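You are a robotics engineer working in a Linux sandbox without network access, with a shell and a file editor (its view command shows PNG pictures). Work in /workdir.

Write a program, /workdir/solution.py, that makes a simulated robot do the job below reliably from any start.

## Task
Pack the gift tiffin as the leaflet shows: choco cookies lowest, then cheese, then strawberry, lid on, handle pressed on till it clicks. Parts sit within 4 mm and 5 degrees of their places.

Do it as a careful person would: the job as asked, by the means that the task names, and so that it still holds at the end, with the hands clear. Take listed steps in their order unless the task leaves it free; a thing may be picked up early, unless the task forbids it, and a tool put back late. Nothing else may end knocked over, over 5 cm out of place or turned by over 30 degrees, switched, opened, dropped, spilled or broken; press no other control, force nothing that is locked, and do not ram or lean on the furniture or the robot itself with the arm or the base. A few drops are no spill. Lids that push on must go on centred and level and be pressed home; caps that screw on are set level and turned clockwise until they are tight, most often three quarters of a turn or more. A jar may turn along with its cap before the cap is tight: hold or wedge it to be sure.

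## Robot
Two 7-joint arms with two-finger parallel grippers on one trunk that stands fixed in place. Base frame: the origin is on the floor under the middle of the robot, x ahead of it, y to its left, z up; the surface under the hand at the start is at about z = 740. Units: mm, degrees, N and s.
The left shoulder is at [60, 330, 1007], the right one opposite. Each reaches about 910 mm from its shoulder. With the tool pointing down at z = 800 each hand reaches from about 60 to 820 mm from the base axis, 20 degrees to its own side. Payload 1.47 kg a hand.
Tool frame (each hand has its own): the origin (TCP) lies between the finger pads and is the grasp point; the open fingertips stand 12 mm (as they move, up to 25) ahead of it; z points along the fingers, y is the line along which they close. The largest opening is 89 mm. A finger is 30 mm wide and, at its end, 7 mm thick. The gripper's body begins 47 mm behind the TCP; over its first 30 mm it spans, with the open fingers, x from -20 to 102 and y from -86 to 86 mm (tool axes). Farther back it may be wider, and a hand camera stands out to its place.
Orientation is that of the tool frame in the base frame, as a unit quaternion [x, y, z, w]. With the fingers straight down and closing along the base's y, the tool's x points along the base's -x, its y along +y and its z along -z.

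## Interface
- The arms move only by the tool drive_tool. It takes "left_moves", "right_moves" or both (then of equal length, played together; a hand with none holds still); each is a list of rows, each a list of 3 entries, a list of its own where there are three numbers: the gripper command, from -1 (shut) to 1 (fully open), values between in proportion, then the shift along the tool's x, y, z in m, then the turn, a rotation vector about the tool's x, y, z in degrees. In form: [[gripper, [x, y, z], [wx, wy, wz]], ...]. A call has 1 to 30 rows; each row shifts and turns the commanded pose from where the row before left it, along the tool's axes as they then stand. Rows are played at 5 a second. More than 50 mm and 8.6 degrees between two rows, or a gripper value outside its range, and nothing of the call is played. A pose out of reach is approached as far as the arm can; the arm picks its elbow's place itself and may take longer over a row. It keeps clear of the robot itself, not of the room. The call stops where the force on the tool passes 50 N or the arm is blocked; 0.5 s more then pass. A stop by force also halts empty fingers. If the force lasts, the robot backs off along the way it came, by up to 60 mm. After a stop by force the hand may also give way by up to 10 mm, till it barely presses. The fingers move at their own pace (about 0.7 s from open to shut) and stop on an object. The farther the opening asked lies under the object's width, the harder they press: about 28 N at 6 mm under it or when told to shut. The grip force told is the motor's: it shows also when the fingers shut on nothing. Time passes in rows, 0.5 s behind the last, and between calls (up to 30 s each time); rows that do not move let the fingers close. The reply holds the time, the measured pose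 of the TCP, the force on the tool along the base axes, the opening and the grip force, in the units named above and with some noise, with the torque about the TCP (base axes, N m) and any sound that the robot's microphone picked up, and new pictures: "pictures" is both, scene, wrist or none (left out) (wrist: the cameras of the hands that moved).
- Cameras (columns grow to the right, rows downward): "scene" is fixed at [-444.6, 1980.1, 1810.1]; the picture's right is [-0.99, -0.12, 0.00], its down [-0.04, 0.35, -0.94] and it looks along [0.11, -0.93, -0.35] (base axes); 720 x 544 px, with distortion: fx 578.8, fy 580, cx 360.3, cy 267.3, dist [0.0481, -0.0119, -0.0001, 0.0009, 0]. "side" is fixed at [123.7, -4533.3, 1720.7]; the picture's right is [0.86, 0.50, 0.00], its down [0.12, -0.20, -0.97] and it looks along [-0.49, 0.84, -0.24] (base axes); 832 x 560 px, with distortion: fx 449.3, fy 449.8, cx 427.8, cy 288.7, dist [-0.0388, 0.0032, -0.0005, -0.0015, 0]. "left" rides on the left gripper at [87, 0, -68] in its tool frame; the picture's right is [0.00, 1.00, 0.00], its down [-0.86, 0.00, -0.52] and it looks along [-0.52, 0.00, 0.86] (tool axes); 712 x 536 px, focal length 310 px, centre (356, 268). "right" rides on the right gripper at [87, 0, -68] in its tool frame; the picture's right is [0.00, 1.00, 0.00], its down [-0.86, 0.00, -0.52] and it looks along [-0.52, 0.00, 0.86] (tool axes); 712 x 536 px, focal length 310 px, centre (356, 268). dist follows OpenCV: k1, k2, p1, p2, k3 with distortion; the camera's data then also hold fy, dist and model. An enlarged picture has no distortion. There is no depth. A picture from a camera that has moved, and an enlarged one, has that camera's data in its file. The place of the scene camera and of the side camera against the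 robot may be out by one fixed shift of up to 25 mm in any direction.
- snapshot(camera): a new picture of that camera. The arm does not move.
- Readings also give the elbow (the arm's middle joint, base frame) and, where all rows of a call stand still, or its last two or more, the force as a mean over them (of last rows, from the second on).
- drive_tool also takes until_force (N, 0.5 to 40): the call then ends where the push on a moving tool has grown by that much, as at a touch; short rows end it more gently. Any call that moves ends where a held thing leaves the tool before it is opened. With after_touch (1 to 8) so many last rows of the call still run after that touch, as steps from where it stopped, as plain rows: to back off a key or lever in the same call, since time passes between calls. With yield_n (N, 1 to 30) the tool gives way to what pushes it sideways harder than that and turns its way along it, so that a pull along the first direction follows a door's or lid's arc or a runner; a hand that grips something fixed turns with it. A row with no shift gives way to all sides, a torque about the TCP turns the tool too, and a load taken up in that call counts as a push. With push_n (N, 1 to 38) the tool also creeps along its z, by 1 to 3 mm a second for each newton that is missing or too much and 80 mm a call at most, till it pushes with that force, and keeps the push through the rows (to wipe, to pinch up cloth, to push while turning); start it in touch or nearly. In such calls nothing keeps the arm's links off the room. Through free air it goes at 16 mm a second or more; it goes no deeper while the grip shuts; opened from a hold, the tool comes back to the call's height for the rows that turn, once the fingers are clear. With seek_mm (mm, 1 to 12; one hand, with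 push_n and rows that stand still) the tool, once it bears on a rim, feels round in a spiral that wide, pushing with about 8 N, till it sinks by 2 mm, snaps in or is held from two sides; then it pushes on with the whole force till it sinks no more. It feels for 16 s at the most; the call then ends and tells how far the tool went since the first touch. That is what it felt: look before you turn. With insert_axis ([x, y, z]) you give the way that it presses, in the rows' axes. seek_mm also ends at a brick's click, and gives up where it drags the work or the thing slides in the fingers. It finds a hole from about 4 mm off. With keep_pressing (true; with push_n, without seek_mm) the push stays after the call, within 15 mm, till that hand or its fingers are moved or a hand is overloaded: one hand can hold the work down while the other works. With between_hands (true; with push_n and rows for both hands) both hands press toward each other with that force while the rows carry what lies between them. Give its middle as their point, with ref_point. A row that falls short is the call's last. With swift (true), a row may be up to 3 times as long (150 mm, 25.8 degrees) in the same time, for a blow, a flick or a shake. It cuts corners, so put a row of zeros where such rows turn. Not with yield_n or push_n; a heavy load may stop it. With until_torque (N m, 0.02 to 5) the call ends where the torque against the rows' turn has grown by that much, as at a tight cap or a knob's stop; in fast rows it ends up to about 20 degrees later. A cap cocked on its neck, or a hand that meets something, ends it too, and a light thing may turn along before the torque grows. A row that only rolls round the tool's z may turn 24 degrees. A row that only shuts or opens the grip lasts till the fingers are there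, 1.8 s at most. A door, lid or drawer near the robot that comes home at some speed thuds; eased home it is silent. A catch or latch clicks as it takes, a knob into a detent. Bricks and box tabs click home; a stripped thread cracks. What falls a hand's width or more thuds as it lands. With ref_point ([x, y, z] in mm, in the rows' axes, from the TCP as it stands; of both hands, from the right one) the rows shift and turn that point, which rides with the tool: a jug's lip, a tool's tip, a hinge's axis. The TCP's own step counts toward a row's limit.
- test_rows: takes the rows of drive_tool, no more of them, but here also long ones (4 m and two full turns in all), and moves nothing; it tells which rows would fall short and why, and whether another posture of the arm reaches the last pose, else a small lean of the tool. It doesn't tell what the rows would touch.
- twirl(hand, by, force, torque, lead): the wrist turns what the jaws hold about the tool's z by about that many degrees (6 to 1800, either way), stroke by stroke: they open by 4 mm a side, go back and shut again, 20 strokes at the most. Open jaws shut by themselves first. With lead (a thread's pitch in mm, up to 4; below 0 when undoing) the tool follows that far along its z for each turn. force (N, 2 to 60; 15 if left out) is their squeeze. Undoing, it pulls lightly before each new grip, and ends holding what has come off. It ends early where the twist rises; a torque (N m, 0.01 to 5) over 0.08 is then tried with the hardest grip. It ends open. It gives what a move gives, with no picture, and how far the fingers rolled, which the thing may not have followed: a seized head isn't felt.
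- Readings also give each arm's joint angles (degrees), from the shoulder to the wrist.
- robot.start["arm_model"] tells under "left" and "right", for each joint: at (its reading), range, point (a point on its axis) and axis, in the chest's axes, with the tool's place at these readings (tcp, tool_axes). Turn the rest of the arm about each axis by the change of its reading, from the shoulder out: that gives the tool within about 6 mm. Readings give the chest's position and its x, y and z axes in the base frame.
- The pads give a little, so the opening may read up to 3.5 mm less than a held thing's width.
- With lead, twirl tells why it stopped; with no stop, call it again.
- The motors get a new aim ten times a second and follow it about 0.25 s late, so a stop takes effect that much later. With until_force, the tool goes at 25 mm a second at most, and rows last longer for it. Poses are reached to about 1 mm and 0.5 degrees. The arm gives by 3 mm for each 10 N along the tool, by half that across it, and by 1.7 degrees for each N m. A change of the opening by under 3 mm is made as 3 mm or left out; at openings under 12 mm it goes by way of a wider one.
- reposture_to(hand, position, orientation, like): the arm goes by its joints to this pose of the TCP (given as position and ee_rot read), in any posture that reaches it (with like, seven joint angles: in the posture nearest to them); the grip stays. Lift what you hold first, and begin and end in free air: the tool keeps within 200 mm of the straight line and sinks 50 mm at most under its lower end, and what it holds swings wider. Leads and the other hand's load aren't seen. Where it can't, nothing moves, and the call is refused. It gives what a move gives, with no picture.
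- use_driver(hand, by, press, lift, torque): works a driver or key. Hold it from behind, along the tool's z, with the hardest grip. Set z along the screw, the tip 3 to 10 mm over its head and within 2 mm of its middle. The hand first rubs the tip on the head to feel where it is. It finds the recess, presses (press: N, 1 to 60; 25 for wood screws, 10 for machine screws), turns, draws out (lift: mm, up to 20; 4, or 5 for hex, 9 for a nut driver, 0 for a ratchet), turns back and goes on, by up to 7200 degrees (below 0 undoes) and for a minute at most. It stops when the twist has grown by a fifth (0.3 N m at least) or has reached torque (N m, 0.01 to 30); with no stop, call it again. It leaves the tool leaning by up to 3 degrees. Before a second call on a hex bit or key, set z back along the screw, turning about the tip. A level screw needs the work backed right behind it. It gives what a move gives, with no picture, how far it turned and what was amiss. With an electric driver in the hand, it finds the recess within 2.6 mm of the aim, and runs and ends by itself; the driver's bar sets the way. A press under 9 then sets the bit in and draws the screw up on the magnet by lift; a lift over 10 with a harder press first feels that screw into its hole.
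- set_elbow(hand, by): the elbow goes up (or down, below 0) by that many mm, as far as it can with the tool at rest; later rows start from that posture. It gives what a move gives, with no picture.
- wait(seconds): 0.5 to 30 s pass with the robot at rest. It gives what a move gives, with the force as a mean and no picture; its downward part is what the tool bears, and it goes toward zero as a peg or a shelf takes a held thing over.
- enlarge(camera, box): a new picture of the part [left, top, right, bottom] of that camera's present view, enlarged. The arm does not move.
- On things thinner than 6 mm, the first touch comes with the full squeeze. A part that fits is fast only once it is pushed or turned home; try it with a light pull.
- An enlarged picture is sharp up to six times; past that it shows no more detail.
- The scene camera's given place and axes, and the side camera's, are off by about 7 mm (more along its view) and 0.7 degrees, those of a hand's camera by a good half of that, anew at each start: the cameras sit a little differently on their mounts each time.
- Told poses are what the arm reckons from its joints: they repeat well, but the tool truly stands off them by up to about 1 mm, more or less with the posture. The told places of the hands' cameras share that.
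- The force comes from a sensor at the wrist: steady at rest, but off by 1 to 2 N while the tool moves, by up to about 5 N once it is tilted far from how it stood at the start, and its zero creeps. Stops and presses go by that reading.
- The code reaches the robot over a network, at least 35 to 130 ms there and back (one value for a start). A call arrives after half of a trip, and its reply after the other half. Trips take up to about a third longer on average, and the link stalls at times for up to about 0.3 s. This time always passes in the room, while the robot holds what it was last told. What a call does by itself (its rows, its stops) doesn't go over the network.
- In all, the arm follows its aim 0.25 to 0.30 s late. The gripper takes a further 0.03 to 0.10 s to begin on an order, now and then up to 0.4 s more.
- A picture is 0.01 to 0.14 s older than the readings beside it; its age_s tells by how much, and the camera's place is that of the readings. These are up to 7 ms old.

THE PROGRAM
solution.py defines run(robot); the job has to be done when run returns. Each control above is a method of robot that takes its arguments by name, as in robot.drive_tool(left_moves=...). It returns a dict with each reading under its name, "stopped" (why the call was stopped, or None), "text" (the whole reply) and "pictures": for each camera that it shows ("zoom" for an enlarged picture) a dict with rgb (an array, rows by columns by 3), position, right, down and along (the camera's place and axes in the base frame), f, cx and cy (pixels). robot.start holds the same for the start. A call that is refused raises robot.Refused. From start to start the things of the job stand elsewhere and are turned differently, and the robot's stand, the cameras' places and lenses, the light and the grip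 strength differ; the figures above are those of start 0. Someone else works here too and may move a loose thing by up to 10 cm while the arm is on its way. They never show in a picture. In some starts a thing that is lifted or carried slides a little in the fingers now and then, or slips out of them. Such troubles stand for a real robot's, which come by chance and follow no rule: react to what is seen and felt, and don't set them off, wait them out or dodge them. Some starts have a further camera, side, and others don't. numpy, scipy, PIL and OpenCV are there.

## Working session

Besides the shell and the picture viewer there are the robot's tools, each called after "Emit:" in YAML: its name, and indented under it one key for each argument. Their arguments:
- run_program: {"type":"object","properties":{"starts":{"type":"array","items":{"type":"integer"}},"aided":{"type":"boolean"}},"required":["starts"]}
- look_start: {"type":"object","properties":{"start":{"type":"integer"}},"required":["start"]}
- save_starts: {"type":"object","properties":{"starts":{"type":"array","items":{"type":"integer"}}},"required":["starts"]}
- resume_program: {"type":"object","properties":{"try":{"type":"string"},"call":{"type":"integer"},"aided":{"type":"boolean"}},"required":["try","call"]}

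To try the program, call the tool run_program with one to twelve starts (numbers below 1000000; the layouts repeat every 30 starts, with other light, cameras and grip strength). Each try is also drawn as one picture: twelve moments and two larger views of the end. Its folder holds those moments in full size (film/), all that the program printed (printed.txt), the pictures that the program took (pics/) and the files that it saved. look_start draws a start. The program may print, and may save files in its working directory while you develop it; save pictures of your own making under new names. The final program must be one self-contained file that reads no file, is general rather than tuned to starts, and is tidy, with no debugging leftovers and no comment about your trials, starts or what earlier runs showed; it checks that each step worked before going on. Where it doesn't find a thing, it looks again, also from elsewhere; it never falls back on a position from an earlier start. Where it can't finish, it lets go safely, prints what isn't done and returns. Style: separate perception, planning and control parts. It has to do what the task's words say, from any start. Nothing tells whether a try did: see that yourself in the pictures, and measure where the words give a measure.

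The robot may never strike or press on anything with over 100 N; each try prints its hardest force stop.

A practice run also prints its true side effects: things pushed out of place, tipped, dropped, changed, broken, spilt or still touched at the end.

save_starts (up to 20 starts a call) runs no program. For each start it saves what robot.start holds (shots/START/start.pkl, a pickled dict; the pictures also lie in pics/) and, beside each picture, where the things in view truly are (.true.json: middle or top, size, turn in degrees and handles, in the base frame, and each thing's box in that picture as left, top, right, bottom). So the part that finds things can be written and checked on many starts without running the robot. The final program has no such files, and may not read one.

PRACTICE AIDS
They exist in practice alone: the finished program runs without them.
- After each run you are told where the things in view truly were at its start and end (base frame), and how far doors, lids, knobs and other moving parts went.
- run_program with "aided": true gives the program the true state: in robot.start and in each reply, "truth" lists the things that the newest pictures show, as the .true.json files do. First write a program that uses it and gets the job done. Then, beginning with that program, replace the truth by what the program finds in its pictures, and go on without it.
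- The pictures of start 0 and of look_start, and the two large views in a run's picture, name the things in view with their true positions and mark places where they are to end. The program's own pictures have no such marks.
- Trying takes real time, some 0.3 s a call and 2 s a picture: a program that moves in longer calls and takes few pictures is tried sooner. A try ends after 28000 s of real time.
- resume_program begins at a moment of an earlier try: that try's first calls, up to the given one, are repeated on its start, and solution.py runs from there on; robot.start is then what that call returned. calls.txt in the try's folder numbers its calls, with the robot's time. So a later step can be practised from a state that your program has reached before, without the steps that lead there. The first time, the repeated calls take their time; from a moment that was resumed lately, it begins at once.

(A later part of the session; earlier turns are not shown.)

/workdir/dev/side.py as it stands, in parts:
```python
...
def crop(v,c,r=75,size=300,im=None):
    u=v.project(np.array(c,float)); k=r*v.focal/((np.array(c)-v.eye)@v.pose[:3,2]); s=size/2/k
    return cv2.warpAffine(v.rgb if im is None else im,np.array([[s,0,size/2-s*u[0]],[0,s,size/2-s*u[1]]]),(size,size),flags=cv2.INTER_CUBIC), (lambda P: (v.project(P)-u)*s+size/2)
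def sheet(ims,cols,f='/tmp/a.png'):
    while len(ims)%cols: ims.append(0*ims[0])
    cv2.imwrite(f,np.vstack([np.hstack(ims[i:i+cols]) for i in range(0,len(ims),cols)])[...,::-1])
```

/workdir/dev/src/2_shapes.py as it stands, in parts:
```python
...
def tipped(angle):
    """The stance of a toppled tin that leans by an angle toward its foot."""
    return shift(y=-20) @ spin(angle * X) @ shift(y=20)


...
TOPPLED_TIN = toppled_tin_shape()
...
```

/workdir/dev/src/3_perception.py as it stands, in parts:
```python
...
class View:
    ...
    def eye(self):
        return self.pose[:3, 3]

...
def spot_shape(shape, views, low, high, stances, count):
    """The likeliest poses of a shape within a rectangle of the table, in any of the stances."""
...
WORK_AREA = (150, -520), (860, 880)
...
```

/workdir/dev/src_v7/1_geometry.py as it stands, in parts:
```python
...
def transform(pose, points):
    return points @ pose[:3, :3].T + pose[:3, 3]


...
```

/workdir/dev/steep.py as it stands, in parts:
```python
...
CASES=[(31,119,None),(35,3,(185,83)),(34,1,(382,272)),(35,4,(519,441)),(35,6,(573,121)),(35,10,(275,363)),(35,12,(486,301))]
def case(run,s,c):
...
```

```bash
cd /workdir/dev; cat src/6_job.py; cat steep.py side.py inj_res.py inj4.py
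```

```text
# ======================================================================================
# The job
# ======================================================================================

STEPS_PER_PART = 45
REPEATS = 6    # how often the same mishap is put up with
AIM_SHIFTS = [(0, 0), (0, 0), (2.5, 0), (-2.5, 0), (0, 2.5), (0, -2.5)]    # after so many misses


class Packer:
    """Does the job step by step, and looks or feels after each whether it has worked."""

    def __init__(self, robot):
        self.rig, self.scene = Rig(robot), Scene()
        self.hand = self.part = self.held = None    # who holds what, and its pose in the tool

    # ---- Getting about and looking ----------------------------------------------------

    def load(self, hand):
        if hand != self.hand:
            return np.zeros((0, 3))
        return transform(self.held, self.part.shape.points)

    def move(self, hand, goal):
        """Takes a hand to a pose in free air; with a load more slowly and with less ado."""
        rig, (step, swing) = self.rig, (30, 100) if hand == self.hand else (45, 50)
        rig.unwind(hand, swing)
        rig.glide({hand: plan_route(hand, rig.aim[hand], goal, self.load(hand), self.scene)}, step)
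        rig.unwind(hand, swing)

    def travel(self, hand, goal):
        """Moves a hand after the other one has made way."""
        idle = other_hand(hand)
        if distance(self.rig.aim[idle], PARKED[idle]) > 20:
            self.move(idle, PARKED[idle])
        self.move(hand, goal)

    def hover(self, hand, pose):
        return drawn_in(hand, at_height(pose, travel_height(pose, self.load(hand))))

    def look(self, hand, at=None):
        view = self.rig.look(hand, at)
        view.hide(transform(view.tool, self.load(hand)))
        return view

    def look_from_side(self, points):
        """The right hand's view of points at the carrier."""
        rig, carrier = self.rig, self.scene.carrier
        if distance(rig.aim['right'], watch_post(carrier)) > 20:
            self.move('right', watch_post(carrier))
        view = rig.look('right', np.vstack([points, carrier.points]))
        view.hide_boxes(rig.pose('left'), [*finger_boxes(rig.opening('left')), *BODY_BOXES])
        anchor(view, carrier)
        return view

    def survey(self):
        """Calibrates the hand cameras and finds all things."""
        rig, scene, pictures = self.rig, self.scene, []
        rig.glide({hand: [at_height(aim, max(1080, aim[2, 3]))] for hand, aim in rig.aim.items()})
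        for poses in SURVEY:
            rig.glide({hand: [pose] for hand, pose in poses.items()})
            pictures += [(rig.picture(hand), hand) for hand in HANDS]
        mounts, spots = calibrate([rig.view(*shot) for shot in pictures])
        for hand, camera in rig.cameras.items():
            camera.mount = mounts[hand]
            camera.cast = colour_cast([rig.view(*shot) for shot in pictures if shot[1] == hand])
        views = [rig.view(*shot) for shot in pictures]
        scene.leaflet = find_leaflet(spots)
        missing = [thing for thing in scene.on_table
                   if not scene.locate(thing, views, anywhere=True)]
        for thing in missing:
            if thing is not scene.rest:
                self.hunt(thing)
        scene.table = np.percentile(scene.obstacles()[:, :2], (0, 100), axis=0)

    def hunt(self, thing):
        """Looks for a thing from above its last place, then from all over the table."""
        places = LOOKOUTS if thing.pose is None else [thing.place[:2], *LOOKOUTS]
        views = []
        for x, y in places:
            hand = 'left' if y > -60 else 'right'
            if hand != self.hand:
                self.rig.asked[hand] = FULL_OPENING
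            for side in (-55, 55):
                self.travel(hand, lookout(hand, (x, y + side)))
                views.append(self.look(hand))
                views[-1].hide(self.scene.leaflet)    # it shows pictures of the parts
            self.scene.refresh(views[-2:], but=thing)
            if self.scene.locate_lost(thing, views):
                return
        raise Trouble(f'the {thing.name} could not be found')

    def look_down(self, hand):
        """Views of the carrier from above both its sides."""
        carrier, views = self.scene.carrier, []
        for goal in viewpoints(hand, self.rig.aim[hand], carrier, self.load(hand)):
            self.travel(hand, goal)
            views.append(self.look(hand, carrier.points))
        return views

    def sight_carrier(self, carrier):
        """Measures the carrier, taking it to be loaded as this one is, and gives the views."""
        scene = self.scene
        for _ in range(4):
            before, views = carrier.pose, self.look_down(self.hand or 'left')
            seen = scene.measure_carrier(carrier, views)
            if not seen:
                self.hunt(carrier)
            scene.carrier.sure = seen and distance(carrier.pose, before) < 10
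            scene.carrier.pose = carrier.pose
            if scene.carrier.sure:
                return views
        raise Trouble('the carrier could not be measured')

    # ---- Taking a part ----------------------------------------------------------------

    def holds(self, hand, shape):
        least, most = grip_for(shape).width
        return least < self.rig.opening(hand) < most

    def check_load(self, further_views=()):
        """Measures how the part sits in the fingers, and gives the view of what lies beyond it."""
        if not self.holds(self.hand, self.part.shape):
            raise Trouble(f'the {self.part.name} left the fingers')
        view = self.rig.look(self.hand)
        fit = measure_held(self.part.shape, [view, *further_views], self.held)
        if fit.score < 0.8:
            raise Trouble(f'the {self.part.name} did not show in the fingers')
        self.held = fit.pose
        view.hide(transform(view.tool, self.load(self.hand)))
        return view

    def pick(self, part, hand, grasps):
        """Takes a part up, unless it turns out to have been moved, so that plans must change."""
        rig, scene, grip = self.rig, self.scene, grip_for(part.shape)
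        grasp = choose_grasp(hand, part, scene, grasps)
        rig.asked[hand] = FULL_OPENING
        self.travel(hand, self.hover(hand, grasp))
        views, before = [self.look(hand)], part.pose
        scene.refresh(views, but=part)
        part.sure = scene.follow(part, views)
        planned, grasp = grasp, choose_grasp(hand, part, scene, grasps)
        if not part.sure or grasp is None or distance(part.pose, before) > 15:
            return
        if distance(grasp, planned) > 15 or np.linalg.norm(turn_of(inverse(grasp) @ planned)) > 5:
            self.travel(hand, self.hover(hand, grasp))
        relation = inverse(part.pose) @ grasp
        rig.asked[hand], part.sure = grip.ready, False
        if rig.feel(hand, grasp @ shift(z=-75), grasp @ shift(z=-45), step=10):
            raise Trouble(f'something was in the way of the {part.name}')
        if not scene.follow(part, [self.look(hand)]) or distance(part.pose @ relation, grasp) > 6:
            raise Trouble(f'the {part.name} had moved')
        grasp = part.pose @ relation
        if rig.feel(hand, grasp @ shift(z=-35), grasp, force=4, step=3):
            raise Trouble(f'the fingers did not get down around the {part.name}')
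        rig.grip(hand, grip.hold)
        if not self.holds(hand, part.shape):
            raise Trouble(f'the fingers missed the {part.name}')
        self.hand, self.part, self.held = hand, part, inverse(relation)
        scene.on_table.remove(part)
        part.pressed = False
        rig.glide({hand: plan_lift(part, grasp, scene.carrier)}, 12)
        scene.refresh([self.check_load()])

    def note_released(self, tool):
        self.part.pose, self.part.sure = tool @ self.held, False
        self.scene.on_table.append(self.part)
        self.hand = None

    def let_go(self, opening):
        """Opens the fingers and draws them off the part. In a tin they have barely room for it."""
        hand, rig, shape = self.hand, self.rig, self.part.shape
        width, down = rig.opening(hand), rig.aim[hand]
        for more in (0, 0.7, -0.3, 1.4, 2.1):
            rig.grip(hand, opening + more)
            if rig.opening(hand) > width + 1:
                caught = rig.feel(hand, down @ shift(z=-20), force=6)
                if not caught and opening < width + 5:
                    caught = came_along(shape, rig.look(hand), self.held, down @ self.held)
                if not caught:
                    self.note_released(down)
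                    rig.feel(hand, down @ shift(z=-40), force=6)
                    return
                rig.feel(hand, down, step=2)
            rig.grip(hand, grip_for(shape).hold)
        raise Trouble(f'the fingers did not get free of the {self.part.name}')

    def lay_down(self, taker):
        """Sets the held part on a free spot of the table."""
        hand, rig = self.hand, self.rig
        for _ in range(3):
            pose = choose_laydown(hand, self.part, self.held, self.scene, taker)
            if distance(shift(z=LIFT) @ pose, rig.aim[hand]) < 10:
                break
            self.travel(hand, shift(z=LIFT) @ pose)
            self.scene.refresh([self.check_load()])
        if rig.feel(hand, shift(z=LIFT) @ pose, shift(z=8) @ pose, step=10):
            raise Trouble(f'the spot for the {self.part.name} was not free')
        rig.feel(hand, shift(z=-3) @ pose, force=2.5, step=1)
        self.let_go(grip_for(self.part.shape).ready)

    def hand_over(self):
        """Passes the handle from the right hand to the left, which then holds it upright."""
        rig, grip = self.rig, grip_for(HANDLE)
        rig.asked['left'] = 38
        self.travel('right', plan_handover(self.held)[0])
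        standoff = plan_handover(self.held)[1] @ shift(z=-70)
        rig.glide({'left': [shift(y=120) @ standoff, standoff]})
        self.check_load()
        giver, taker = plan_handover(self.held)
        rig.glide({'right': [giver], 'left': [taker @ shift(z=-50)]})
        if rig.feel('left', taker, step=4):
            raise Trouble('the left hand did not get around the handle')
        rig.grip('left', grip.hold)
        if not self.holds('left', HANDLE):
            raise Trouble('the left hand missed the handle')
        self.hand, self.held = 'left', inverse(rig.pose('left')) @ rig.pose('right') @ self.held
        self.held[1, 3] = 0
        rig.grip('right', grip.release)
        rig.glide({'right': [giver @ shift(z=-90)]}, 15)
        rig.glide({'right': [shift(y=-120) @ rig.aim['right'], PARKED['right']]})
        rig.glide({'left': [HANDOVER @ hand_pose((0, 0, 20), 0)]}, 20)

    def fetch(self, part):
        """Takes a part up with the hand that suits it best."""
        scene = self.scene
        if part.apart_from(scene.carrier) < 95:
            scene.carrier.sure = False
        elif not scene.carrier.sure:
            self.sight_carrier(scene.carrier)
        part.sure = False
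        self.pick(part, *choose_taker(part, scene))

    def bring_further(self):
        """Seats the held part if it can be seated as held; else passes it on."""
        if choose_seating(self.hand, self.part, self.held, self.scene) is not None:
            self.seat()
        elif self.part.shape is not HANDLE or abs(self.held[2, 1]) < 0.7:
            self.lay_down('left')
        elif self.hand == 'right' and suits_handover(self.held):
            self.hand_over()
        else:
            self.lay_down('right')

    # ---- Seating a part ---------------------------------------------------------------

    def line_up(self):
        """Brings the held part right above its seat, and gives the hand's pose at the seat."""
        hand, part, rig, scene = self.hand, self.part, self.rig, self.scene
        carrier, is_handle = scene.carrier, part.shape is HANDLE
        for _ in range(6):
            if not carrier.sure:
                self.sight_carrier(carrier)
            pose = choose_seating(hand, part, self.held, scene)
            if pose is None:
                raise Trouble(f'the {part.name} could not be seated as held')
            above = at_height(pose, TABLE + ROD_TOP + 15 - (self.load(hand) @ pose[2, :3]).min())
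            if is_handle:
                above = broadside(above, scene)
            if distance(above, rig.aim[hand]) > 30:
                self.travel(hand, self.hover(hand, above))
            rig.glide({hand: [above]}, 10)
            load = transform(above, self.load(hand))
            side_views = [self.look_from_side(load)] if is_handle else []
            fit = fit_shape(carrier.shape, [self.check_load(side_views)], carrier.pose)
            unmoved = fit.main > 0.4 and distance(fit.pose, carrier.pose) < 4
            carrier.sure = unmoved or fit.in_sight < 0.15
            goal = nearest_turned(seatings(part, self.held, scene), pose)
            if carrier.sure and distance(goal, pose) < 4 and tilt_of(inverse(goal) @ pose) < 3:
                return goal
        raise Trouble('the carrier could not be lined up with')

    def lower(self, pose, stages, slack, force=4):
        """Goes down to a seat in stages of (height above it, step); it must be met within slack."""
        hand, rig, trim = self.hand, self.rig, np.zeros(2)
        rig.glide({hand: [at_height(pose, rig.aim[hand][2, 3] - 3)]}, 5)
        self.scene.carrier.sure = False
        for height, step in stages:
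            if rig.feel(hand, shift(*trim, height) @ pose, force=force, step=step):
                break
            trim = np.clip(trim + (pose - rig.pose(hand))[:2, 3], -1.2, 1.2)
        else:
            raise Trouble(f'the {self.part.name} met no seat')
        held = self.held
        if slack < (rig.pose(hand) - pose)[2, 3] < 27:
            if self.part.shape is HANDLE:
                rig.seek(hand)
            else:
                self.check_load()
        gap = (rig.pose(hand) - pose)[2, 3] - (self.held - held)[2, 3]
        if gap > slack:
            self.part.misses += 1
            raise Trouble(f'the {self.part.name} stopped {gap:.0f} mm above the seat')

    def seat_lid(self, pose):
        hand, rig = self.hand, self.rig
        self.lower(pose, [(22, 5), (10, 3), (-6, 1)], LID_PLUG + 2)
        with suppress(Trouble):    # lifting it again might take the tin along
            rig.press(hand, 39)
            self.part.pressed = True
            rig.glide({hand: [at_height(pose, rig.pose(hand)[2, 3] + 1.5)]})    # tips off the dome

    def seat_handle(self, pose):
        rig = self.rig
        rig.clicks = 0
        try:
            self.lower(pose, [(SOCKET_DEPTH + 7, 2), (SOCKET_DEPTH + 2, 2), (-6, 1)], 7, 7)
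            rig.press(self.hand, 18)
            if distance(rig.pose(self.hand), pose) > 7:
                raise Trouble('the handle missed the rods')
        except Trouble:
            if not rig.clicks:
                raise
        self.part.pressed = rig.clicks > 0

    def seat(self):
        """Puts the held part in its seat on the carrier and lets go of it."""
        part = self.part
        pose = shift(*AIM_SHIFTS[part.misses % len(AIM_SHIFTS)]) @ self.line_up()
        if part.shape is TIN:
            tips = TABLE + ROD_TOP - self.scene.seat_of(part)[2, 3] - EAR_TOP
            self.lower(pose, [(tips + 22, 5), (tips + 12, 3), (tips - 2, 1.5), (8, 5), (-6, 1)], 7)
        elif part.shape is LID:
            self.seat_lid(pose)
        elif part.shape is HANDLE:
            self.seat_handle(pose)
        else:
            self.lower(pose, [(34, 5), (22, 4), (8, 4), (-7, 0.8)], 5)
        self.let_go(grip_for(part.shape).release)

    def touch_top(self, part):
        """Sets the shut fingers of the left hand on the top of a part in the carrier."""
        rig, top = self.rig, choose_touch(part, self.scene)
        rig.asked['left'], part.sure = 0, False
        self.travel('left', at_height(top, TABLE + ROD_TOP + 100))
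        if (rig.feel('left', shift(z=8) @ top)
                or not rig.feel('left', shift(z=-7) @ top, force=2.5, step=0.6)):
            raise Trouble(f'the fingers missed the top of the {part.name}')

    def push_home(self, part):
        """Pushes on the lid or the handle from above, harder than a grip on it could."""
        rig = self.rig
        self.touch_top(part)
        rig.press('left', 43)
        rig.glide({'left': [shift(z=30) @ rig.aim['left']]}, 5)
        part.pressed = part.shape is LID or rig.clicks > 0
        if not part.pressed:
            raise Trouble('the handle did not click')

    def nudge(self, part):
        """Drags cookies to the middle of their tin with a light touch."""
        rig, way = self.rig, (self.scene.seat_of(part) - part.pose)[:2, 3]
        self.touch_top(part)
        stroke = [shift(z=-2), shift(*way, -2), shift(*way, 3)]
        rig.glide({'left': [step @ rig.aim['left'] for step in stroke]}, 1)
        rig.glide({'left': [self.hover('left', rig.aim['left'])]}, 10)

    # ---- Checking and carrying on -----------------------------------------------------

    def find(self, part):
        """Sees where a part has got to: first at its seat if it was near it, then elsewhere."""
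        scene = self.scene
        if part.apart_from(scene.carrier) < 30:
            if part.shape is HANDLE:    # in its seat it hides the rods
                part.sure = scene.locate_in_seat(part, self.look_down('left'))
            if not part.sure:
                part.sure = scene.locate_in_seat(part, self.sight_carrier(scene.carrier_with(part)))
        if not part.sure:
            self.hunt(part)
            part.sure = True

    def recover(self, part):
        """Draws the hands up out of the work after a mishap."""
        rig, release = self.rig, grip_for(part.shape).release
        rig.act('wait', seconds=0.5)
        if self.hand and not self.holds(self.hand, part.shape):
            self.note_released(rig.pose(self.hand))
            self.scene.carrier.sure = False    # the falling part may have knocked it
        for hand in HANDS:
            if hand != self.hand and rig.asked[hand] < release:
                rig.grip(hand, release)
            clear = self.hover(hand, rig.aim[hand])
            if clear[2, 3] > rig.aim[hand][2, 3] + 5:
                rig.glide({hand: [clear]}, 10)

    def advance(self, part):
        """Takes the next step with a part; tells whether it was seen to be home."""
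        scene = self.scene
        if self.hand:
            self.bring_further()
        elif not part.sure:
            self.find(part)
        elif part.shape in (LID, HANDLE) and not part.pressed and is_near_seat(part, scene, 8):
            self.push_home(part)
        elif is_home(part, scene):
            scene.note_packed(part)
        elif part in scene.cookies and is_near_seat(part, scene, 20):
            self.nudge(part)
        else:
            self.fetch(part)
        return part not in scene.on_table and not self.hand

    def install(self, part):
        """Works on a part, step by step, till it is seen in its seat."""
        mishaps, upset = [], False
        for _ in range(STEPS_PER_PART):
            try:
                if upset:
                    self.recover(part)
                    upset = False
                if self.advance(part):
                    return
            except Trouble as trouble:
                upset = True
                mishaps.append(str(trouble))
                if mishaps.count(str(trouble)) > REPEATS:
                    raise
                print(f'Trying again with the {part.name}: {trouble}')
        raise Trouble(f'the {part.name} could not be put in place')

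    def stand_clear(self):
        """Sets down what is still held and takes both hands out of the way."""
        if self.part:
            with suppress(Trouble):
                self.recover(self.part)
        for _ in range(REPEATS):
            with suppress(Trouble):
                if self.hand:
                    self.lay_down(self.hand)
        for hand in ('right', 'left'):
            with suppress(Trouble):
                self.move(hand, PARKED[hand])

    def pack(self):
        scene, packed = self.scene, 0
        try:
            self.survey()
            scene.tins.sort(key=scene.carrier.apart_from)    # so that none is carried over another
            for part in scene.packing_order():
                self.install(part)
                packed += 1
            print('The tiffin is packed and its handle has clicked.')
        except Exception as trouble:    # whatever it was, the hands still have to let go
            left_over = ', '.join(part.name for part in scene.packing_order()[packed:])
            print(f'Not packed: {left_over}. Reason: {trouble}')
        self.stand_clear()


def run(robot):
    Packer(robot).pack()
from side import *
import time,re
CASES=[(31,119,None),(35,3,(185,83)),(34,1,(382,272)),(35,4,(519,441)),(35,6,(573,121)),(35,10,(275,363)),(35,12,(486,301))]
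def case(run,s,c):
    f=f'/tmp/steep_{run}_{s}.pkl'
    if not glob.glob(f):
        V=views_of(run,s); c=np.array(c or (373,151)); tr=lambda v:[t for t in v.truth or [] if np.hypot(*(c-t['centre'][:2]))<4 and 'tin' in t['name'] and t['tilt']>30]
        ks=[n for n in V if V[n].eye[2]>1140 and V[n].pose[2,2]<-0.99 and tr(V[n])][:6]
        pickle.dump(([V[k].__dict__ for k in ks],tr(V[ks[0]])[0]),open(f,'wb'))
    D,t=pickle.load(open(f,'rb')); vs=[]
    for d in D: v=View.__new__(View); v.__dict__=d; vs.append(v)
    return vs,t
if __name__=='__main__':
  for C in CASES:
    vs,t=case(*C); out=[]
    for n in (2,6):
        t0=time.time(); F=[fit_toppled(TOPPLED_TIN,best_views(vs[:n],transform(g,TOPPLED_TIN.points)),g) for g in spot_shape(TOPPLED_TIN,vs[:n],*WORK_AREA,[tipped(a) for a in (0,22,44)],3)]
        e=[np.linalg.norm(transform(f.pose,46*Z)-t['centre']) for f in F]; i=int(np.argmin(e)); f=F[i]
        out.append('#%d err %.1f tilt %.0f %.2f %.2f v%.1f h%.2f other %.2f %.0fs'%(i,e[i],np.degrees(np.arccos(f.pose[2,1])),f.main,f.details,f.views*f.in_sight,f.hue_error,max([g.score*(g.hue_error<.3) for g,x in zip(F,e) if x>70],default=0),time.time()-t0))
    print(C[1],t['tilt'],*out,sep=' | ')
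from lib import *
def views_of(run,s):
    R=load(run,s); M=mounts(run,s); d=f'/workdir/runs/{run:03d}_start{s}'
    st=pickle.load(open(d+'/start.pkl','rb')) if glob.glob(d+'/start.pkl') else R[0][2]
    tp=lambda r,h: make_pose(r[h+'_position'],Rotation.from_quat(r[h+'_ee_rot']).as_rotvec(degrees=True))
    C={h:Camera(h,inverse(tp(st,h))@told_pose(st['pictures'][h]),M[h]) for h in HANDS}
    shots=[]; last=st
    for n,(name,k,r) in enumerate(R):
        if isinstance(r,str): continue
        if name=='snapshot': shots.append((n,r['pictures'][k['camera']],k['camera'],last[k['camera']+'_grip_width'],r.get('truth')))
        elif 'left_grip_width' in r: last=r
    for h in HANDS: C[h].cast=colour_cast([View(p,C[h],w) for n,p,hh,w,t in shots[:10] if hh==h])
    V={}
    for n,p,h,w,t in shots: V[n]=View(p,C[h],w); V[n].truth=t
    return V
def crop(v,c,r=75,size=300,im=None):
    u=v.project(np.array(c,float)); k=r*v.focal/((np.array(c)-v.eye)@v.pose[:3,2]); s=size/2/k
    return cv2.warpAffine(v.rgb if im is None else im,np.array([[s,0,size/2-s*u[0]],[0,s,size/2-s*u[1]]]),(size,size),flags=cv2.INTER_CUBIC), (lambda P: (v.project(P)-u)*s+size/2)
def sheet(ims,cols,f='/tmp/a.png'):
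    while len(ims)%cols: ims.append(0*ims[0])
    cv2.imwrite(f,np.vstack([np.hstack(ims[i:i+cols]) for i in range(0,len(ims),cols)])[...,::-1])


_run0 = run
def run(robot):
    if 'left' not in robot.start.get('pictures', {}):
        r = robot.r.wait(seconds=0.5)
        robot.start = dict(r, pictures={h: robot.r.snapshot(camera=h)['pictures'][h] for h in HANDS})
        _pickle.dump(robot.start, open('start.pkl', 'wb'))
    _run0(robot)


_dropped = []
_move = Packer.move
def _mv(self, hand, goal):
    rig = self.rig
    if hand == self.hand and self.part.shape in (TIN, LID) and self.part not in _dropped and np.hypot(*(goal[:2, 3] - self.scene.carrier.place[:2])) < 70 and rig.aim[hand][2, 3] < 900:
        _dropped.append(self.part); rng = np.random.default_rng(int(abs(goal[0, 3]) * 100))
        route = plan_route(hand, rig.aim[hand], goal, self.load(hand), self.scene)
        poses = [route[1]] + track(hand, route[1], route[2], wrist_roll(hand, route[1]), 5)[0]
        off = lambda p: np.hypot(*((p @ self.held)[:2, 3] - self.scene.carrier.place[:2]))
        poses = [p for p in poses if 25 < off(p) < 115] or poses
        at = poses[rng.integers(len(poses))]
        rig.glide({hand: [route[0], route[1], at]}, 30)
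        rig.grip(hand, grip_for(self.part.shape).release); rig.act('wait', seconds=2)
        rig.picture(hand); rig.picture('right')
        _p('! FORCED', self.part.name, self.scene.tins_packed, (inverse(self.scene.carrier.pose) @ at @ self.held)[:2, 3], [(t['name'][7:12], t['centre'], t['tilt']) for t in _Rec.truth if t['tilt'] > 3 and ('enamel' in t['name'] or 'cookie' in t['name'] or 'frame' in t['name'])])
        raise Trouble('x')
    _move(self, hand, goal)
Packer.move = _mv
_hunt = Packer.hunt
def _h(self, thing):
    try: _hunt(self, thing)
    except Trouble as t:
        if 'not be found' in str(t): raise ValueError('lost')
        raise
Packer.hunt = _h
REPEATS = 2
```

```bash
cd /workdir/dev; cat src/4_planning.py
```

```text
# ======================================================================================
# Planning
# ======================================================================================

HANDS = ('left', 'right')
SIDES = {'left': 1, 'right': -1}
SHOULDERS = {'left': np.array([60.0, 330, 1007]), 'right': np.array([60.0, -330, 1007])}
ARM_BASES = np.vstack([arc(70, (*shoulder[:2], 1070), step=10)[:, PLACE]
                       for shoulder in SHOULDERS.values()])
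WRIST_BEHIND, WRIST_ASIDE, WRIST_RANGE, ROLL_RANGE = 247, 76, (115, 638), 155
FINGERS_DOWN = spin(180 * X)
LIFT = 70        # how far a part is raised straight up from where it stood
GRIP_END = 29    # how far off its middle the handle is taken to be handed over
HANDOVER = make_pose((440, -90, 1010), -22 * Z)


def other_hand(hand):
    return HANDS[1 - HANDS.index(hand)]


def hand_pose(place, yaw, lean=(0, 0, 0)):
    """Fingers down with the camera standing out toward yaw, then leant by a turn."""
    return make_pose(place, lean) @ spin(yaw * Z) @ FINGERS_DOWN


def yaw_and_lean(pose):
    lean = turn_between(-Z, pose[:3, 2])
    return heading(rotation(-lean) @ pose[:3, 0]), lean


def wrist_roll(hand, pose):
    return wrap(yaw_and_lean(pose)[0] - heading(pose[:3, 3] - SHOULDERS[hand]))


def stretch(hand, pose):
    """The distance from the shoulder to the wrist."""
    x, y, z = transform(inverse(pose), SHOULDERS[hand])
    return np.hypot(np.hypot(x, y) - WRIST_ASIDE, z + WRIST_BEHIND)


def upright_posture(hand, pose):
    """Rough joint angles for a pose, with the elbow straight up."""
    arm = transform(pose, -WRIST_BEHIND * Z) - SHOULDERS[hand]
    return np.array([-SIDES[hand] * heading(arm), 0, 0, 110, 0, 75,
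                     SIDES[hand] * wrist_roll(hand, pose)])


def in_reach(hand, pose):
    return (pose[2, 2] < -0.75 and abs(wrist_roll(hand, pose)) < ROLL_RANGE
            and WRIST_RANGE[0] < stretch(hand, pose)
            and stretch(hand, shift(z=LIFT) @ pose) < WRIST_RANGE[1])


def drawn_in(hand, pose):
    """A pose in free air, moved toward the shoulder as far as it takes to reach it."""
    inward = unit((SHOULDERS[hand] - pose[:3, 3]) * (1, 1, 0))
    for _ in range(100):
        if stretch(hand, pose) > WRIST_RANGE[1] - 8:
            pose = make_pose(4 * inward) @ pose
    return pose


def at_height(pose, z):
    return shift(z=z - pose[2, 3]) @ pose


def clearance(pose, opening, obstacles):
    """The room between the obstacles and the hand on its way along its fingers to a pose."""
    local = transform(inverse(pose), obstacles)
    local = local[np.abs(local[:, :2]).max(axis=1) < 170, None]
    low, high = np.vstack([finger_boxes(opening), BODY_BOXES]).transpose(1, 0, 2)
    return np.maximum(low - 1000 * Z - local, local - high).max(axis=2).min(initial=50)


# ---- Where to look from ---------------------------------------------------------------

SURVEY = [
    {'left': hand_pose((430, 450, 1100), -90),
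     'right': hand_pose((430, -60, 1100), 100)},
    {'left': hand_pose((540, 450, 1100), 0, -28 * Y),
     'right': hand_pose((540, -50, 1100), 0, -28 * Y)},
    {'left': hand_pose((430, 400, 1100), 90),
     'right': hand_pose((430, -170, 1100), -90)},
    {'left': hand_pose((480, 380, 1070), 0, -30 * X),
     'right': hand_pose((480, -230, 1070), 0, 30 * X)},
    {'left': hand_pose((400, 330, 1080), 0),
     'right': hand_pose((400, -150, 1080), 0)}]
PARKED = {'left': hand_pose((380, 560, 1100), 35),
          'right': hand_pose((400, -540, 1080), -90, 45 * X)}
LOOKOUTS = [(430, 250), (430, -200), (430, 620), (620, 330), (620, -150), (300, 50)]


def lookout(hand, place):
    """A pose from which the camera looks straight down on the table around a place."""
    yaw = heading(np.subtract(place[:2], SHOULDERS[hand][:2]))
    camera = make_pose((max(place[0], 380), place[1], 1150), (yaw - 90) * Z) @ FINGERS_DOWN
    return drawn_in(hand, camera @ inverse(CAMERA_IN_TOOL))


def viewpoints(hand, present, carrier, load):
    """Two poses, the nearer first, with the camera above either side of the carrier."""
    aside = shift(x=-42, y=50 if len(load) and load[:, 1].mean() > 0 else -50)
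    outward = heading(carrier.place - SHOULDERS[hand])
    roll = heading(carrier.pose[:, 1]) + heading((aside @ CAMERA_IN_TOOL)[:, 3]) - outward
    rolls = np.clip(wrap(roll + np.array([0, 180])), -145, 145)
    middle = (*carrier.place[:2], 1030 + 0.2 * carrier.shape.middle[2])
    return [drawn_in(hand, hand_pose(middle, outward + roll) @ aside)
            for roll in rolls[np.argsort(np.abs(rolls - wrist_roll(hand, present)))]]


def watch_post(carrier):
    """A pose of the right hand from which it sees the carrier from the side."""
    x, y = carrier.place[:2]
    return hand_pose(((x + 400) / 2, np.clip(y - 360, -540, 0), 1080), -90, 45 * X)


def broadside(pose, scene):
    """The left hand's pose over the carrier, turned till the watch post sees the handle's side."""
    about = make_pose(scene.carrier.place)
    sight = unit((about - watch_post(scene.carrier))[:2, 3])
    for turn in sorted(range(-90, 91, 5), key=abs):
        turned = about @ spin(turn * Z) @ inverse(about) @ pose
        if (abs(turned[:2, 0] @ sight) < 0.82 and in_reach('left', at_height(turned, 930))
                and clearance(turned, FULL_OPENING, scene.leaflet) > 10):
            return turned
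    return pose


# ---- Grasps ---------------------------------------------------------------------------

@dataclass
class Grip:
    """Openings: for coming down on a part, as asked to hold it, as read then, to let it go."""
    ready: float
    hold: float
    width: tuple
    release: float


def grip_for(shape):
    grips = {TIN: Grip(26, 0, (2, 9), 16), LID: Grip(44, 0, (16, 25), 34),
             HANDLE: Grip(30, 0, (9, 22), 30), TOPPLED_TIN: Grip(58, 0, (41, 49), 58)}
    return grips.get(shape, Grip(70, COOKIE_WIDTH - 3.5, (50.8, 57), COOKIE_WIDTH + 1.3))


def handle_grasp(handle, along, roll, depth):
    """A grasp of the handle's grip. At roll 0 the fingers point the way of the legs."""
    return handle @ make_pose(along * X, roll * X) @ shift(z=fingertip(18) - depth) @ FINGERS_DOWN


def grip_grasps(handle, places):
    """Grasps from above, at places along the handle's grip."""
    depth = 11 if tilt_of(handle) < 45 else 5.5
    return [handle_grasp(pose, along, np.degrees(np.arctan2(-pose[2, 1], pose[2, 2])), depth)
            for pose, along in itertools.product((handle, handle @ spin(180 * Z)), places)]


def socket_grasps(handle):
    """Grasps of the sockets of a handle that lies on its side."""
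    return [pose @ make_pose((ROD_OFFSET, 0, 11 - HANDLE_LEG), np.copysign(90, -pose[2, 1]) * X)
            @ hand_pose((fingertip(12) - 2) * Z, yaw)
            for pose, yaw in itertools.product((handle, handle @ spin(180 * Z)), (90, 270))]


def wall_grasps(tin, turns):
    """Grasps of a tin's wall, at turns from the middle between its ears."""
    wall = shift(y=TIN_WALL, z=TIN_HEIGHT - 27 + fingertip(5))
    return [tin @ spin((side + turn) * Z) @ wall @ spin(flip * Z) @ FINGERS_DOWN
            for side, flip, turn in itertools.product((0, 180), (0, 180), turns)]


def wheel_grasps(tin, turns):
    """Grasps across the foot and the rim of a toppled tin, at turns from its top."""
    radius = TIN_RADIUS - 18 + fingertip(TIN_HEIGHT)
    return [tin @ make_pose(TIN_RADIUS * Z, turn * Y) @ hand_pose(radius * Z, yaw)
            for turn, yaw in itertools.product(turns, (0, 180))]


def upright_grasps(thing):
    """The poses in which a hand could take a thing up, in groups from best to makeshift."""
    if thing.shape is TIN:
        return [wall_grasps(thing.pose, [0]), wall_grasps(thing.pose, range(-50, 51, 20))]
    if thing.shape is TOPPLED_TIN:
        return [wheel_grasps(thing.pose, (-turn, turn)) for turn in range(0, 41, 8)]
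    if thing.shape is HANDLE:
        return [grip_grasps(thing.pose, [0]), grip_grasps(thing.pose, range(-36, 37, 9)),
                socket_grasps(thing.pose)]
    height = 17.5 + fingertip(20) if thing.shape is LID else 7 + fingertip(COOKIE_WIDTH)
    return [[thing.pose @ hand_pose(height * Z, yaw) for yaw in range(0, 360, 10)]]


def leaning_grasps(thing):
    """The same with the fingers leaning about the line between their tips, to reach farther."""
    tip = fingertip(grip_for(thing.shape).hold)
    return [[pose @ make_pose((tip - lean / 4.5) * Z, sign * lean * Y) @ shift(z=-tip)
             for pose, sign in itertools.product(poses, (1, -1))]
            for lean in (8, 16, 24, 32) for poses in upright_grasps(thing)]


def handover_grasps(handle):
    return [grip_grasps(handle.pose, (-GRIP_END, GRIP_END))]


def choose(hand, poses, opening, obstacles, least=2.0):
    """Of the poses within reach, the one with the most room and the easiest posture."""
    obstacles, rated = np.vstack([obstacles, ARM_BASES]), []
    for pose in poses:
        room = clearance(pose, opening, obstacles) if in_reach(hand, pose) else -np.inf
        if room >= least:
            strain = 4 * (wrist_roll(hand, pose) / 100) ** 2 + max(0, 145 - stretch(hand, pose))
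            rated.append((min(room, 25) - strain, pose))
    return max(rated, key=lambda pair: pair[0])[1] if rated else None


def choose_grasp(hand, thing, scene, grasps):
    for poses in grasps(thing):
        grasp = choose(hand, poses, grip_for(thing.shape).ready, scene.obstacles(but=thing))
        if grasp is not None:
            return grasp
    return None


# ---- Where to bring a part ------------------------------------------------------------

def seatings(part, held, scene):
    """The poses of the hand that bring a part, held so, to its seat."""
    if part.shape is TOPPLED_TIN:
        return []
    if part.shape in COOKIES.values():    # the fingers have to stay upright to fit into the tin
        if tilt_of(FINGERS_DOWN @ held) > 4:
            return []
        x, _, z = transform(held, COOKIE_HEIGHT / 2 * Z)
        held = shift(np.clip(x, -4, 4), 0, z + COOKIE_HEIGHT / 2) @ FINGERS_DOWN
    yaws = range(0, 360, 180 if part.shape in (TIN, HANDLE) else 3)
    return [scene.seat_of(part) @ spin(yaw * Z) @ inverse(held) for yaw in yaws]


def choose_seating(hand, part, held, scene):
    if part.shape is HANDLE and hand == 'right':    # that hand has to watch from the side
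        return None
    poses = [pose for pose in seatings(part, held, scene) if in_reach(hand, at_height(pose, 930))]
    return choose(hand, poses, grip_for(part.shape).release, scene.obstacles(but=scene.carrier), 6)


def choose_taker(part, scene):
    """The hand that is to take a part up, and its kind of grasps: best one that can seat it."""
    lying = part.shape is HANDLE and tilt_of(part.pose) > 45
    if lying and choose_grasp('right', part, scene, handover_grasps) is not None:
        return 'right', handover_grasps
    for grasps in (upright_grasps, leaning_grasps):
        options = {hand: choose_grasp(hand, part, scene, grasps) for hand in HANDS}
        seats = {hand: choose_seating(hand, part, inverse(grasp) @ part.pose, scene)
                 for hand, grasp in options.items() if grasp is not None}
        if seats:
            return min(seats, key=lambda hand: seats[hand] is None), grasps
    raise Trouble(f'no hand could get at the {part.name}')


def choose_touch(part, scene):
    """The pose in which the left hand's shut fingers just meet the top of a part."""
    top = {LID: LID_HEIGHT, HANDLE: GRIP_RADIUS}.get(part.shape, COOKIE_TOP)
    turns = range(0, 360, 180 if part.shape is HANDLE else 5)
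    poses = [hand_pose(part.place + (top + fingertip(0)) * Z, heading(part.pose[:, 0]) + turn)
             for turn in turns]
    pose = choose('left', poses, 0, scene.obstacles(but=part))
    if pose is None:
        raise Trouble(f'the top of the {part.name} was out of reach')
    return pose


def is_near_seat(part, scene, slack):
    error = inverse(scene.seat_of(part)) @ part.pose
    yaw = wrap(2 * heading(error[:, 0])) / 2 if part.shape in (TIN, HANDLE) else 0
    return (np.linalg.norm(error[:2, 3]) < slack
            and max(abs(error[2, 3]), np.hypot(tilt_of(error), yaw)) < max(slack, 4))


def is_home(part, scene):
    """Whether a part can be left as it is. At first more is asked than has to be."""
    if part.shape is HANDLE:
        return part.pressed and is_near_seat(part, scene, 12)
    return is_near_seat(part, scene, 3.8 if part.shape is TIN or part.checks > 2 else 2.8)


def nearest_turned(poses, reference):
    return max(poses, key=lambda pose: np.trace(pose[:3, :3].T @ reference[:3, :3]))


def choose_laydown(hand, part, held, scene, taker):
    """The pose in which to set a part down on a free spot where the taker can grasp it."""
    obstacles = scene.obstacles()
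    spots = np.mgrid[280:681:20, -400:701:20].reshape(2, -1).T
    spans = cdist([SHOULDERS[hand][:2], SHOULDERS[taker][:2]], spots)
    spots = spots[(spans.max(axis=0) < 630) & (spans.min(axis=0) > 270)]
    room = np.array([np.linalg.norm(obstacles[:, :2] - spot, axis=1).min() for spot in spots])
    room = np.c_[room, spots - scene.table[0], scene.table[1] - spots].min(axis=1)
    merit = np.minimum(room, 130) - 0.02 * np.linalg.norm(spots - (450, 0), axis=1)
    stances = {HANDLE: [STANDING, LYING, LYING @ spin(180 * Z)],
               TOPPLED_TIN: [TIPPING]}.get(part.shape, [np.eye(4)])
    resting = min(stances, key=lambda stance: (stance @ inverse(held))[2, 2])
    footprint = transform(resting, part.shape.points)[:, :2]
    middle = (footprint.min(axis=0) + footprint.max(axis=0)) / 2
    for k in np.argsort(-merit)[:40]:
        if room[k] < np.linalg.norm(footprint - middle, axis=1).max() + 8:
            continue
        lying = [make_pose((*spots[k], TABLE), yaw * Z) @ shift(*-middle) @ resting
                 for yaw in range(0, 360, 20)]
        best = choose(hand, [pose @ inverse(held) for pose in lying], grip_for(part.shape).ready,
                      obstacles, 8)
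        if best is not None:
            grasps = handover_grasps if tilt_of(resting) > 45 else upright_grasps
            if choose_grasp(taker, replace(part, pose=best @ held), scene, grasps) is not None:
                return best
    raise Trouble(f'there is no free spot for the {part.name}')


def suits_handover(held):
    """Whether the handle is held at an end of its grip, so that a second hand has room."""
    return abs(held[0, 0]) > 0.9 and abs(inverse(held)[0, 3]) > GRIP_END - 12


def plan_handover(held):
    """Poses of the right hand, which holds the handle from its side, and of the taking left."""
    if held[2, 1] < 0:
        held = held @ spin(180 * Z)
    giver = inverse(held) @ shift(z=20)
    roll = np.degrees(np.arctan2(giver[1, 2], -giver[2, 2]))
    taker_roll = min(0.0, roll - 88)
    handle = HANDOVER @ spin(-(0.62 * roll + 0.38 * taker_roll) * X)
    along = giver[0, 3] - 39 * np.sign(giver[0, 3])
    return handle @ inverse(held), handle_grasp(handle, along, taker_roll, 11)


# ---- Routes ---------------------------------------------------------------------------

def plan_lift(part, grasp, carrier):
    """Waypoints that raise a part. One that lies against the carrier first has to clear its ears."""
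    if part.apart_from(carrier) < 50 or cdist(part.points[:, :2], carrier.points[:, :2]).min() > 6:
        return [shift(z=LIFT) @ grasp]
    away = 28 * unit((part.place - carrier.place)[:2])
    return [shift(*away, height) @ grasp for height in (6, LIFT)]


def travel_height(pose, load):
    """The height of the TCP at which the hand and its load pass over all that is on the table."""
    if not len(load):
        return TABLE + ROD_TOP + 84
    return TABLE + ROD_TOP + 22 - (np.vstack([load, 25 * Z]) @ pose[2, :3]).min()


def track(hand, start, goal, roll, step):
    """Poses from start to goal along which the wrist rolls on from roll without passing its end."""
    (_, lean), (_, goal_lean) = yaw_and_lean(start), yaw_and_lean(goal)
    roll += wrap(wrist_roll(hand, start) - roll)
    goal_roll = wrist_roll(hand, goal)
    if abs(wrap(goal_roll - roll)) < 15:
        goal_roll = roll + wrap(goal_roll - roll)
    first, last = np.r_[start[:3, 3], lean, roll], np.r_[goal[:3, 3], goal_lean, goal_roll]
    for count in itertools.count(max(1, int(np.ceil(distance(start, goal) / step)))):
        poses = [hand_pose(row[:3], heading(row[:3] - SHOULDERS[hand]) + row[6], row[3:6])
                 for row in np.linspace(first, last, count + 1)]
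        if all(np.linalg.norm(turn_of(inverse(a) @ b)) < 8.4 for a, b in itertools.pairwise(poses)):
            return poses[1:], goal_roll


def has_room(pose, load, obstacles):
    points = transform(pose, load)
    tall = obstacles[obstacles[:, 2] > points[:, 2].min() - 12]
    return (points[:, 2].min() > TABLE + 40 and clearance(pose, 55, tall) > 20
            and cdist(points[::3, :2], tall[:, :2]).min(initial=100) > 22)


def low_leg(hand, start, goal, load, scene):
    """The pose nearest to a goal to which a load gets without rising, so that it can't fall far."""
    obstacles = np.vstack([scene.obstacles(), ARM_BASES])
    for place in np.linspace(goal[:3, 3], start[:3, 3], int(distance(start, goal) / 15) + 2):
        stop = at_height(make_pose(place, turn_of(goal)), start[2, 3])
        poses = track(hand, start, stop, wrist_roll(hand, start), 20)[0]
        if all(has_room(pose, load, obstacles) for pose in reversed(poses)):
            return stop
    return start


def plan_route(hand, start, goal, load, scene):
    """Waypoints to a goal: up, over everything on the table, and down. A load goes up late."""
    if len(load) and start[2, 3] < travel_height(start, load) - 30:
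        start = low_leg(hand, start, goal, load, scene)
        if distance(at_height(start, goal[2, 3]), goal) < 1:
            return [start, goal]
    height = max(travel_height(pose, load) for pose in (start, goal))
    between = track(hand, start, goal, wrist_roll(hand, start), 30)[0][1:-1]
    if any(clearance(at_height(pose, height - 45), FULL_OPENING, scene.leaflet) < 30
           for pose in between):
        height += scene.leaflet[:, 2].max() - TABLE - ROD_TOP
    aloft = [drawn_in(hand, at_height(pose, max(height, pose[2, 3]))) for pose in (start, goal)]
    return [start, *aloft, goal]
```

```bash
cd /workdir/dev; cat src/5_control.py; cat lib.py build.sh ed.py; time python steep.py
```

```text
# ======================================================================================
# Control
# ======================================================================================

class Rig:
    """The two arms with their grippers and cameras."""

    def __init__(self, robot):
        self.robot, self.reading = robot, robot.start
        self.aim = {hand: self.pose(hand) for hand in HANDS}
        self.asked = dict.fromkeys(HANDS, FULL_OPENING)
        self.cameras, self.clicks = {}, 0
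        for hand in HANDS:
            told = inverse(self.pose(hand)) @ told_pose(robot.start['pictures'][hand])
            self.cameras[hand] = Camera(hand, told, mount=CAMERA_IN_TOOL)

    def pose(self, hand):
        turn = Rotation.from_quat(self.reading[f'{hand}_ee_rot']).as_rotvec(degrees=True)
        return make_pose(self.reading[f'{hand}_position'], turn)

    def joints(self, hand):
        return self.reading[f'{hand}_joint angles']

    def opening(self, hand):
        return self.reading[f'{hand}_grip_width']

    def force(self, hand):
        return np.array(self.reading[f'{hand}_wrist_force'])

    def call(self, control, **arguments):
        try:
            return getattr(self.robot, control)(**arguments)
        except self.robot.Refused as refusal:
            raise Trouble(f'the robot refused a call: {refusal}') from refusal

    def act(self, control, **arguments):
        self.reading = self.call(control, **arguments)
        for line in self.reading['text'].splitlines():
            if line.startswith('heard'):
                self.clicks += line.count('snap') + line.count('click')

    def correct_aim(self, hand, free):
        """Keeps the aim in step with the robot's own; tells whether the hand fell short of it."""
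        error, push = inverse(self.aim[hand]) @ self.pose(hand), abs(self.force(hand)[2])
        gap = np.linalg.norm(error[:3, 3])
        short = gap > 12 + push or np.linalg.norm(turn_of(error)) > 5
        share = 1 if self.reading['stopped'] or short or (gap > 5 and push < 3) else 0.3 * free
        self.aim[hand] = self.aim[hand] @ make_pose(share * error[:3, 3], share * turn_of(error))
        return short

    def play(self, tracks, **options):
        """Drives the hands through poses, one for each row. Tells whether a touch ended it."""
        length = max(map(len, tracks.values()))
        for begin in range(0, length, 30):
            rows = {}
            for hand, poses in tracks.items():
                poses = (poses + poses[-1:] * length)[begin:min(begin + 30, length)]
                steps = [inverse(a) @ b for a, b in itertools.pairwise([self.aim[hand], *poses])]
                order = float(2 * self.asked[hand] / FULL_OPENING - 1)
                rows[f'{hand}_moves'] = [[order, (step[:3, 3] / 1000).round(6).tolist(),
                                          turn_of(step).round(4).tolist()] for step in steps]
                self.aim[hand] = poses[-1]
            self.act('drive_tool', **rows, **options)
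            stopped = self.reading['stopped']
            short = any([self.correct_aim(hand, free=not options) for hand in tracks])
            if stopped and 'as much as was asked' in stopped:
                return True
            if stopped or short:
                raise Trouble(stopped or 'an arm fell short of its goal')
        return False

    def glide(self, routes, step=40.0, **options):
        """Moves hands through their lists of waypoints and lets them come to rest."""
        tracks = {}
        for hand, waypoints in routes.items():
            roll = SIDES[hand] * self.joints(hand)[6]
            tracks[hand] = []
            for start, goal in itertools.pairwise([self.aim[hand], *waypoints]):
                if not np.allclose(start, goal, atol=1e-3):
                    poses, roll = track(hand, start, goal, roll, step)
                    tracks[hand] += poses
            tracks[hand] += waypoints[-1:] * 2
        return self.play(tracks, **options)

    def feel(self, hand, *waypoints, force=5.0, step=5.0):
        """Moves a hand slowly and stops at a touch; tells whether there was one."""
        return self.glide({hand: waypoints}, step, until_force=force)

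    def grip(self, hand, opening):
        before, self.asked[hand] = self.opening(hand), opening
        for _ in range(3):
            self.play({hand: [self.aim[hand]] * 4})
            if abs(self.opening(hand) - before) > 1:
                break

    def press(self, hand, force):
        """Pushes down from a touch, bit by bit, up to a force or a click, and eases off again."""
        clicks, touch = self.clicks, self.pose(hand)
        for _ in range(24):
            sideways, missing = self.force(hand)[:2], force - self.force(hand)[2]
            if missing < 1.5 or self.clicks > clicks or distance(self.pose(hand), touch) > 9:
                break
            goal = shift(*0.4 * sideways, -np.clip(0.35 * missing, 0.6, 2)) @ self.aim[hand]
            self.play({hand: [goal] * 3}, until_force=20)
        self.glide({hand: [self.pose(hand)]}, 3)

    def seek(self, hand):
        """Feels round under a light push till what the hand holds sinks onto its pegs."""
        rows = {f'{hand}_moves': [[-1, [0, 0, 0], [0, 0, 0]]] * 5}
        self.act('drive_tool', **rows, push_n=10, seek_mm=4,
                 insert_axis=(-self.aim[hand][2, :3]).tolist())
        self.aim[hand] = self.pose(hand)

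    def unwind(self, hand, limit):
        """Brings the elbow back up where it has swung round the shoulder by more than a limit."""
        pose = self.aim[hand]
        if abs(self.joints(hand)[0] - upright_posture(hand, pose)[0]) < limit:
            return
        aloft = drawn_in(hand, at_height(pose, max(1060, pose[2, 3])))
        self.glide({hand: [aloft]})
        with suppress(Trouble):
            self.act('reposture_to', hand=hand, position=aloft[:3, 3].tolist(),
                     orientation=Rotation.from_matrix(aloft[:3, :3]).as_quat().tolist(),
                     like=upright_posture(hand, aloft).tolist())
        self.aim[hand] = self.pose(hand)
        self.glide({hand: [pose]})

    def picture(self, hand):
        return self.call('snapshot', camera=hand)['pictures'][hand]

    def view(self, picture, hand):
        return View(picture, self.cameras[hand], self.opening(hand))

    def look(self, hand, at=None):
        """A view from a hand's camera: the whole picture, or enlarged around some points."""
        if at is None:
            picture = self.picture(hand)
        else:
            whole = self.robot.start['pictures'][hand]
            size = np.array(whole['rgb'].shape[1::-1])
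            local = transform(inverse(self.pose(hand) @ self.cameras[hand].mount), at)
            pixels = size / 2 + whole['f'] * local[:, :2] / local[:, 2:]
            half = size / 2 * np.clip(1.25 * (np.ptp(pixels, axis=0) / size).max(), 0.17, 0.9)
            middle = np.clip((pixels.min(axis=0) + pixels.max(axis=0)) / 2, half, size - half)
            box = np.r_[middle - half, middle + half].astype(int).tolist()
            picture = self.call('enlarge', camera=hand, box=box)['pictures']['zoom']
        return self.view(picture, hand)


import glob
exec(''.join(open(f).read() for f in sorted(glob.glob('/workdir/dev/src/[0-9]_*.py'))))
from common import *
from rl import *
from kin import Kin
def mounts(run,s): return {h:CAMERA_IN_TOOL@m for h,m in pickle.load(open(f'/workdir/runs/{run:03d}_start{s}/mounts.pkl','rb')).items()}
#!/bin/bash
cd /workdir/dev; cat src/[0-9]_*.py "$@" > /workdir/solution.py; python -c "import sys; sys.path.insert(0,'/workdir'); import solution"; wc -l /workdir/solution.py
def sub(f,a,b):
    f='/workdir/dev/'+({'1':'src/1_geometry.py','2':'src/2_shapes.py','3':'src/3_perception.py','4':'src/4_planning.py','5':'src/5_control.py','6':'src/6_job.py'}.get(f,f))
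    s=open(f).read(); assert s.count(a)==1,(f,a,s.count(a)); open(f,'w').write(s.replace(a,b))
def between(f,a,b,new):
    f='/workdir/dev/'+({'1':'src/1_geometry.py','2':'src/2_shapes.py','3':'src/3_perception.py','4':'src/4_planning.py','5':'src/5_control.py','6':'src/6_job.py'}.get(f,f))
    s=open(f).read(); assert s.count(a)==1,(f,a,s.count(a)); i=s.index(a); j=s.index(b,i+1) if b else len(s); open(f,'w').write(s[:i]+new+s[j:])
119 | 91 | #1 err 232.0 tilt 25 0.47 0.34 v1.0 h0.64 other 0.62 4s | #0 err 2.9 tilt 90 0.79 0.72 v2.7 h0.11 other 0.60 7s
3 | 92 | #0 err 317.8 tilt 66 0.28 0.14 v2.0 h0.16 other 0.48 5s | #0 err 3.4 tilt 86 0.40 0.55 v1.5 h0.02 other 0.34 6s
1 | 66 | #2 err 1.2 tilt 67 0.85 0.74 v1.6 h0.08 other 0.44 5s | #0 err 1.5 tilt 66 0.82 0.82 v2.3 h0.06 other 0.00 7s
4 | 53 | #0 err 0.8 tilt 54 0.76 0.86 v1.8 h0.06 other 0.54 5s | #0 err 1.1 tilt 53 0.67 0.91 v2.9 h0.16 other 0.00 7s
6 | 40 | #0 err 1.8 tilt 40 0.63 0.97 v2.0 h0.07 other 0.55 5s | #0 err 1.9 tilt 40 0.68 0.91 v3.0 h0.15 other 0.50 6s
10 | 68 | #0 err 199.9 tilt 50 0.34 0.20 v2.0 h0.17 other 0.54 6s | #0 err 7.4 tilt 103 0.52 0.30 v0.9 h0.05 other 0.41 7s
12 | 76 | #0 err 1.2 tilt 75 0.60 0.85 v1.9 h0.18 other 0.42 6s | #0 err 1.7 tilt 75 0.64 0.83 v2.8 h0.18 other 0.40 7s
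real	1m23.805s
user	1m22.459s
sys	0m1.873s
```

```bash
cd /workdir/dev; cat > /tmp/t.py <<'E'
from steep import *
ims=[]
for C in CASES[:2]+[CASES[5]]:
    vs,t=case(*C); print(C,t['centre'],t['tilt'],len(vs))
    for v in vs[:6]:
        ims.append(crop(v,t['centre'],110,260)[0]); print('  ',v.hand,v.eye.round())
    while len(ims)%6: ims.append(0*ims[0])
    for st in ((0,),(0,22,44)):
        G=spot_shape(TOPPLED_TIN,vs[:2],*WORK_AREA,[tipped(a) for a in st],8)
        print(st,[round(np.linalg.norm(transform(g,46*Z)-t['centre'])) for g in G])
sheet(ims,6)
E
PYTHONPATH=. python /tmp/t.py
```

```text
Traceback (most recent call last):
  File "/tmp/t.py", line 1, in <module>
    from steep import *
  File "/workdir/dev/steep.py", line 1, in <module>
    from side import *
  File "/workdir/dev/side.py", line 1, in <module>
    from lib import *
  File "/workdir/dev/lib.py", line 2, in <module>
    exec(''.join(open(f).read() for f in sorted(glob.glob('/workdir/dev/src/[0-9]_*.py'))))
    ~~~~^^^^^^^^^^^^^^^^^^^^^^^^^^^^^^^^^^^^^^^^^^^^^^^^^^^^^^^^^^^^^^^^^^^^^^^^^^^^^^^^^^^
  File "<string>", line 11, in <module>
ModuleNotFoundError: No module named 'cv2'
```

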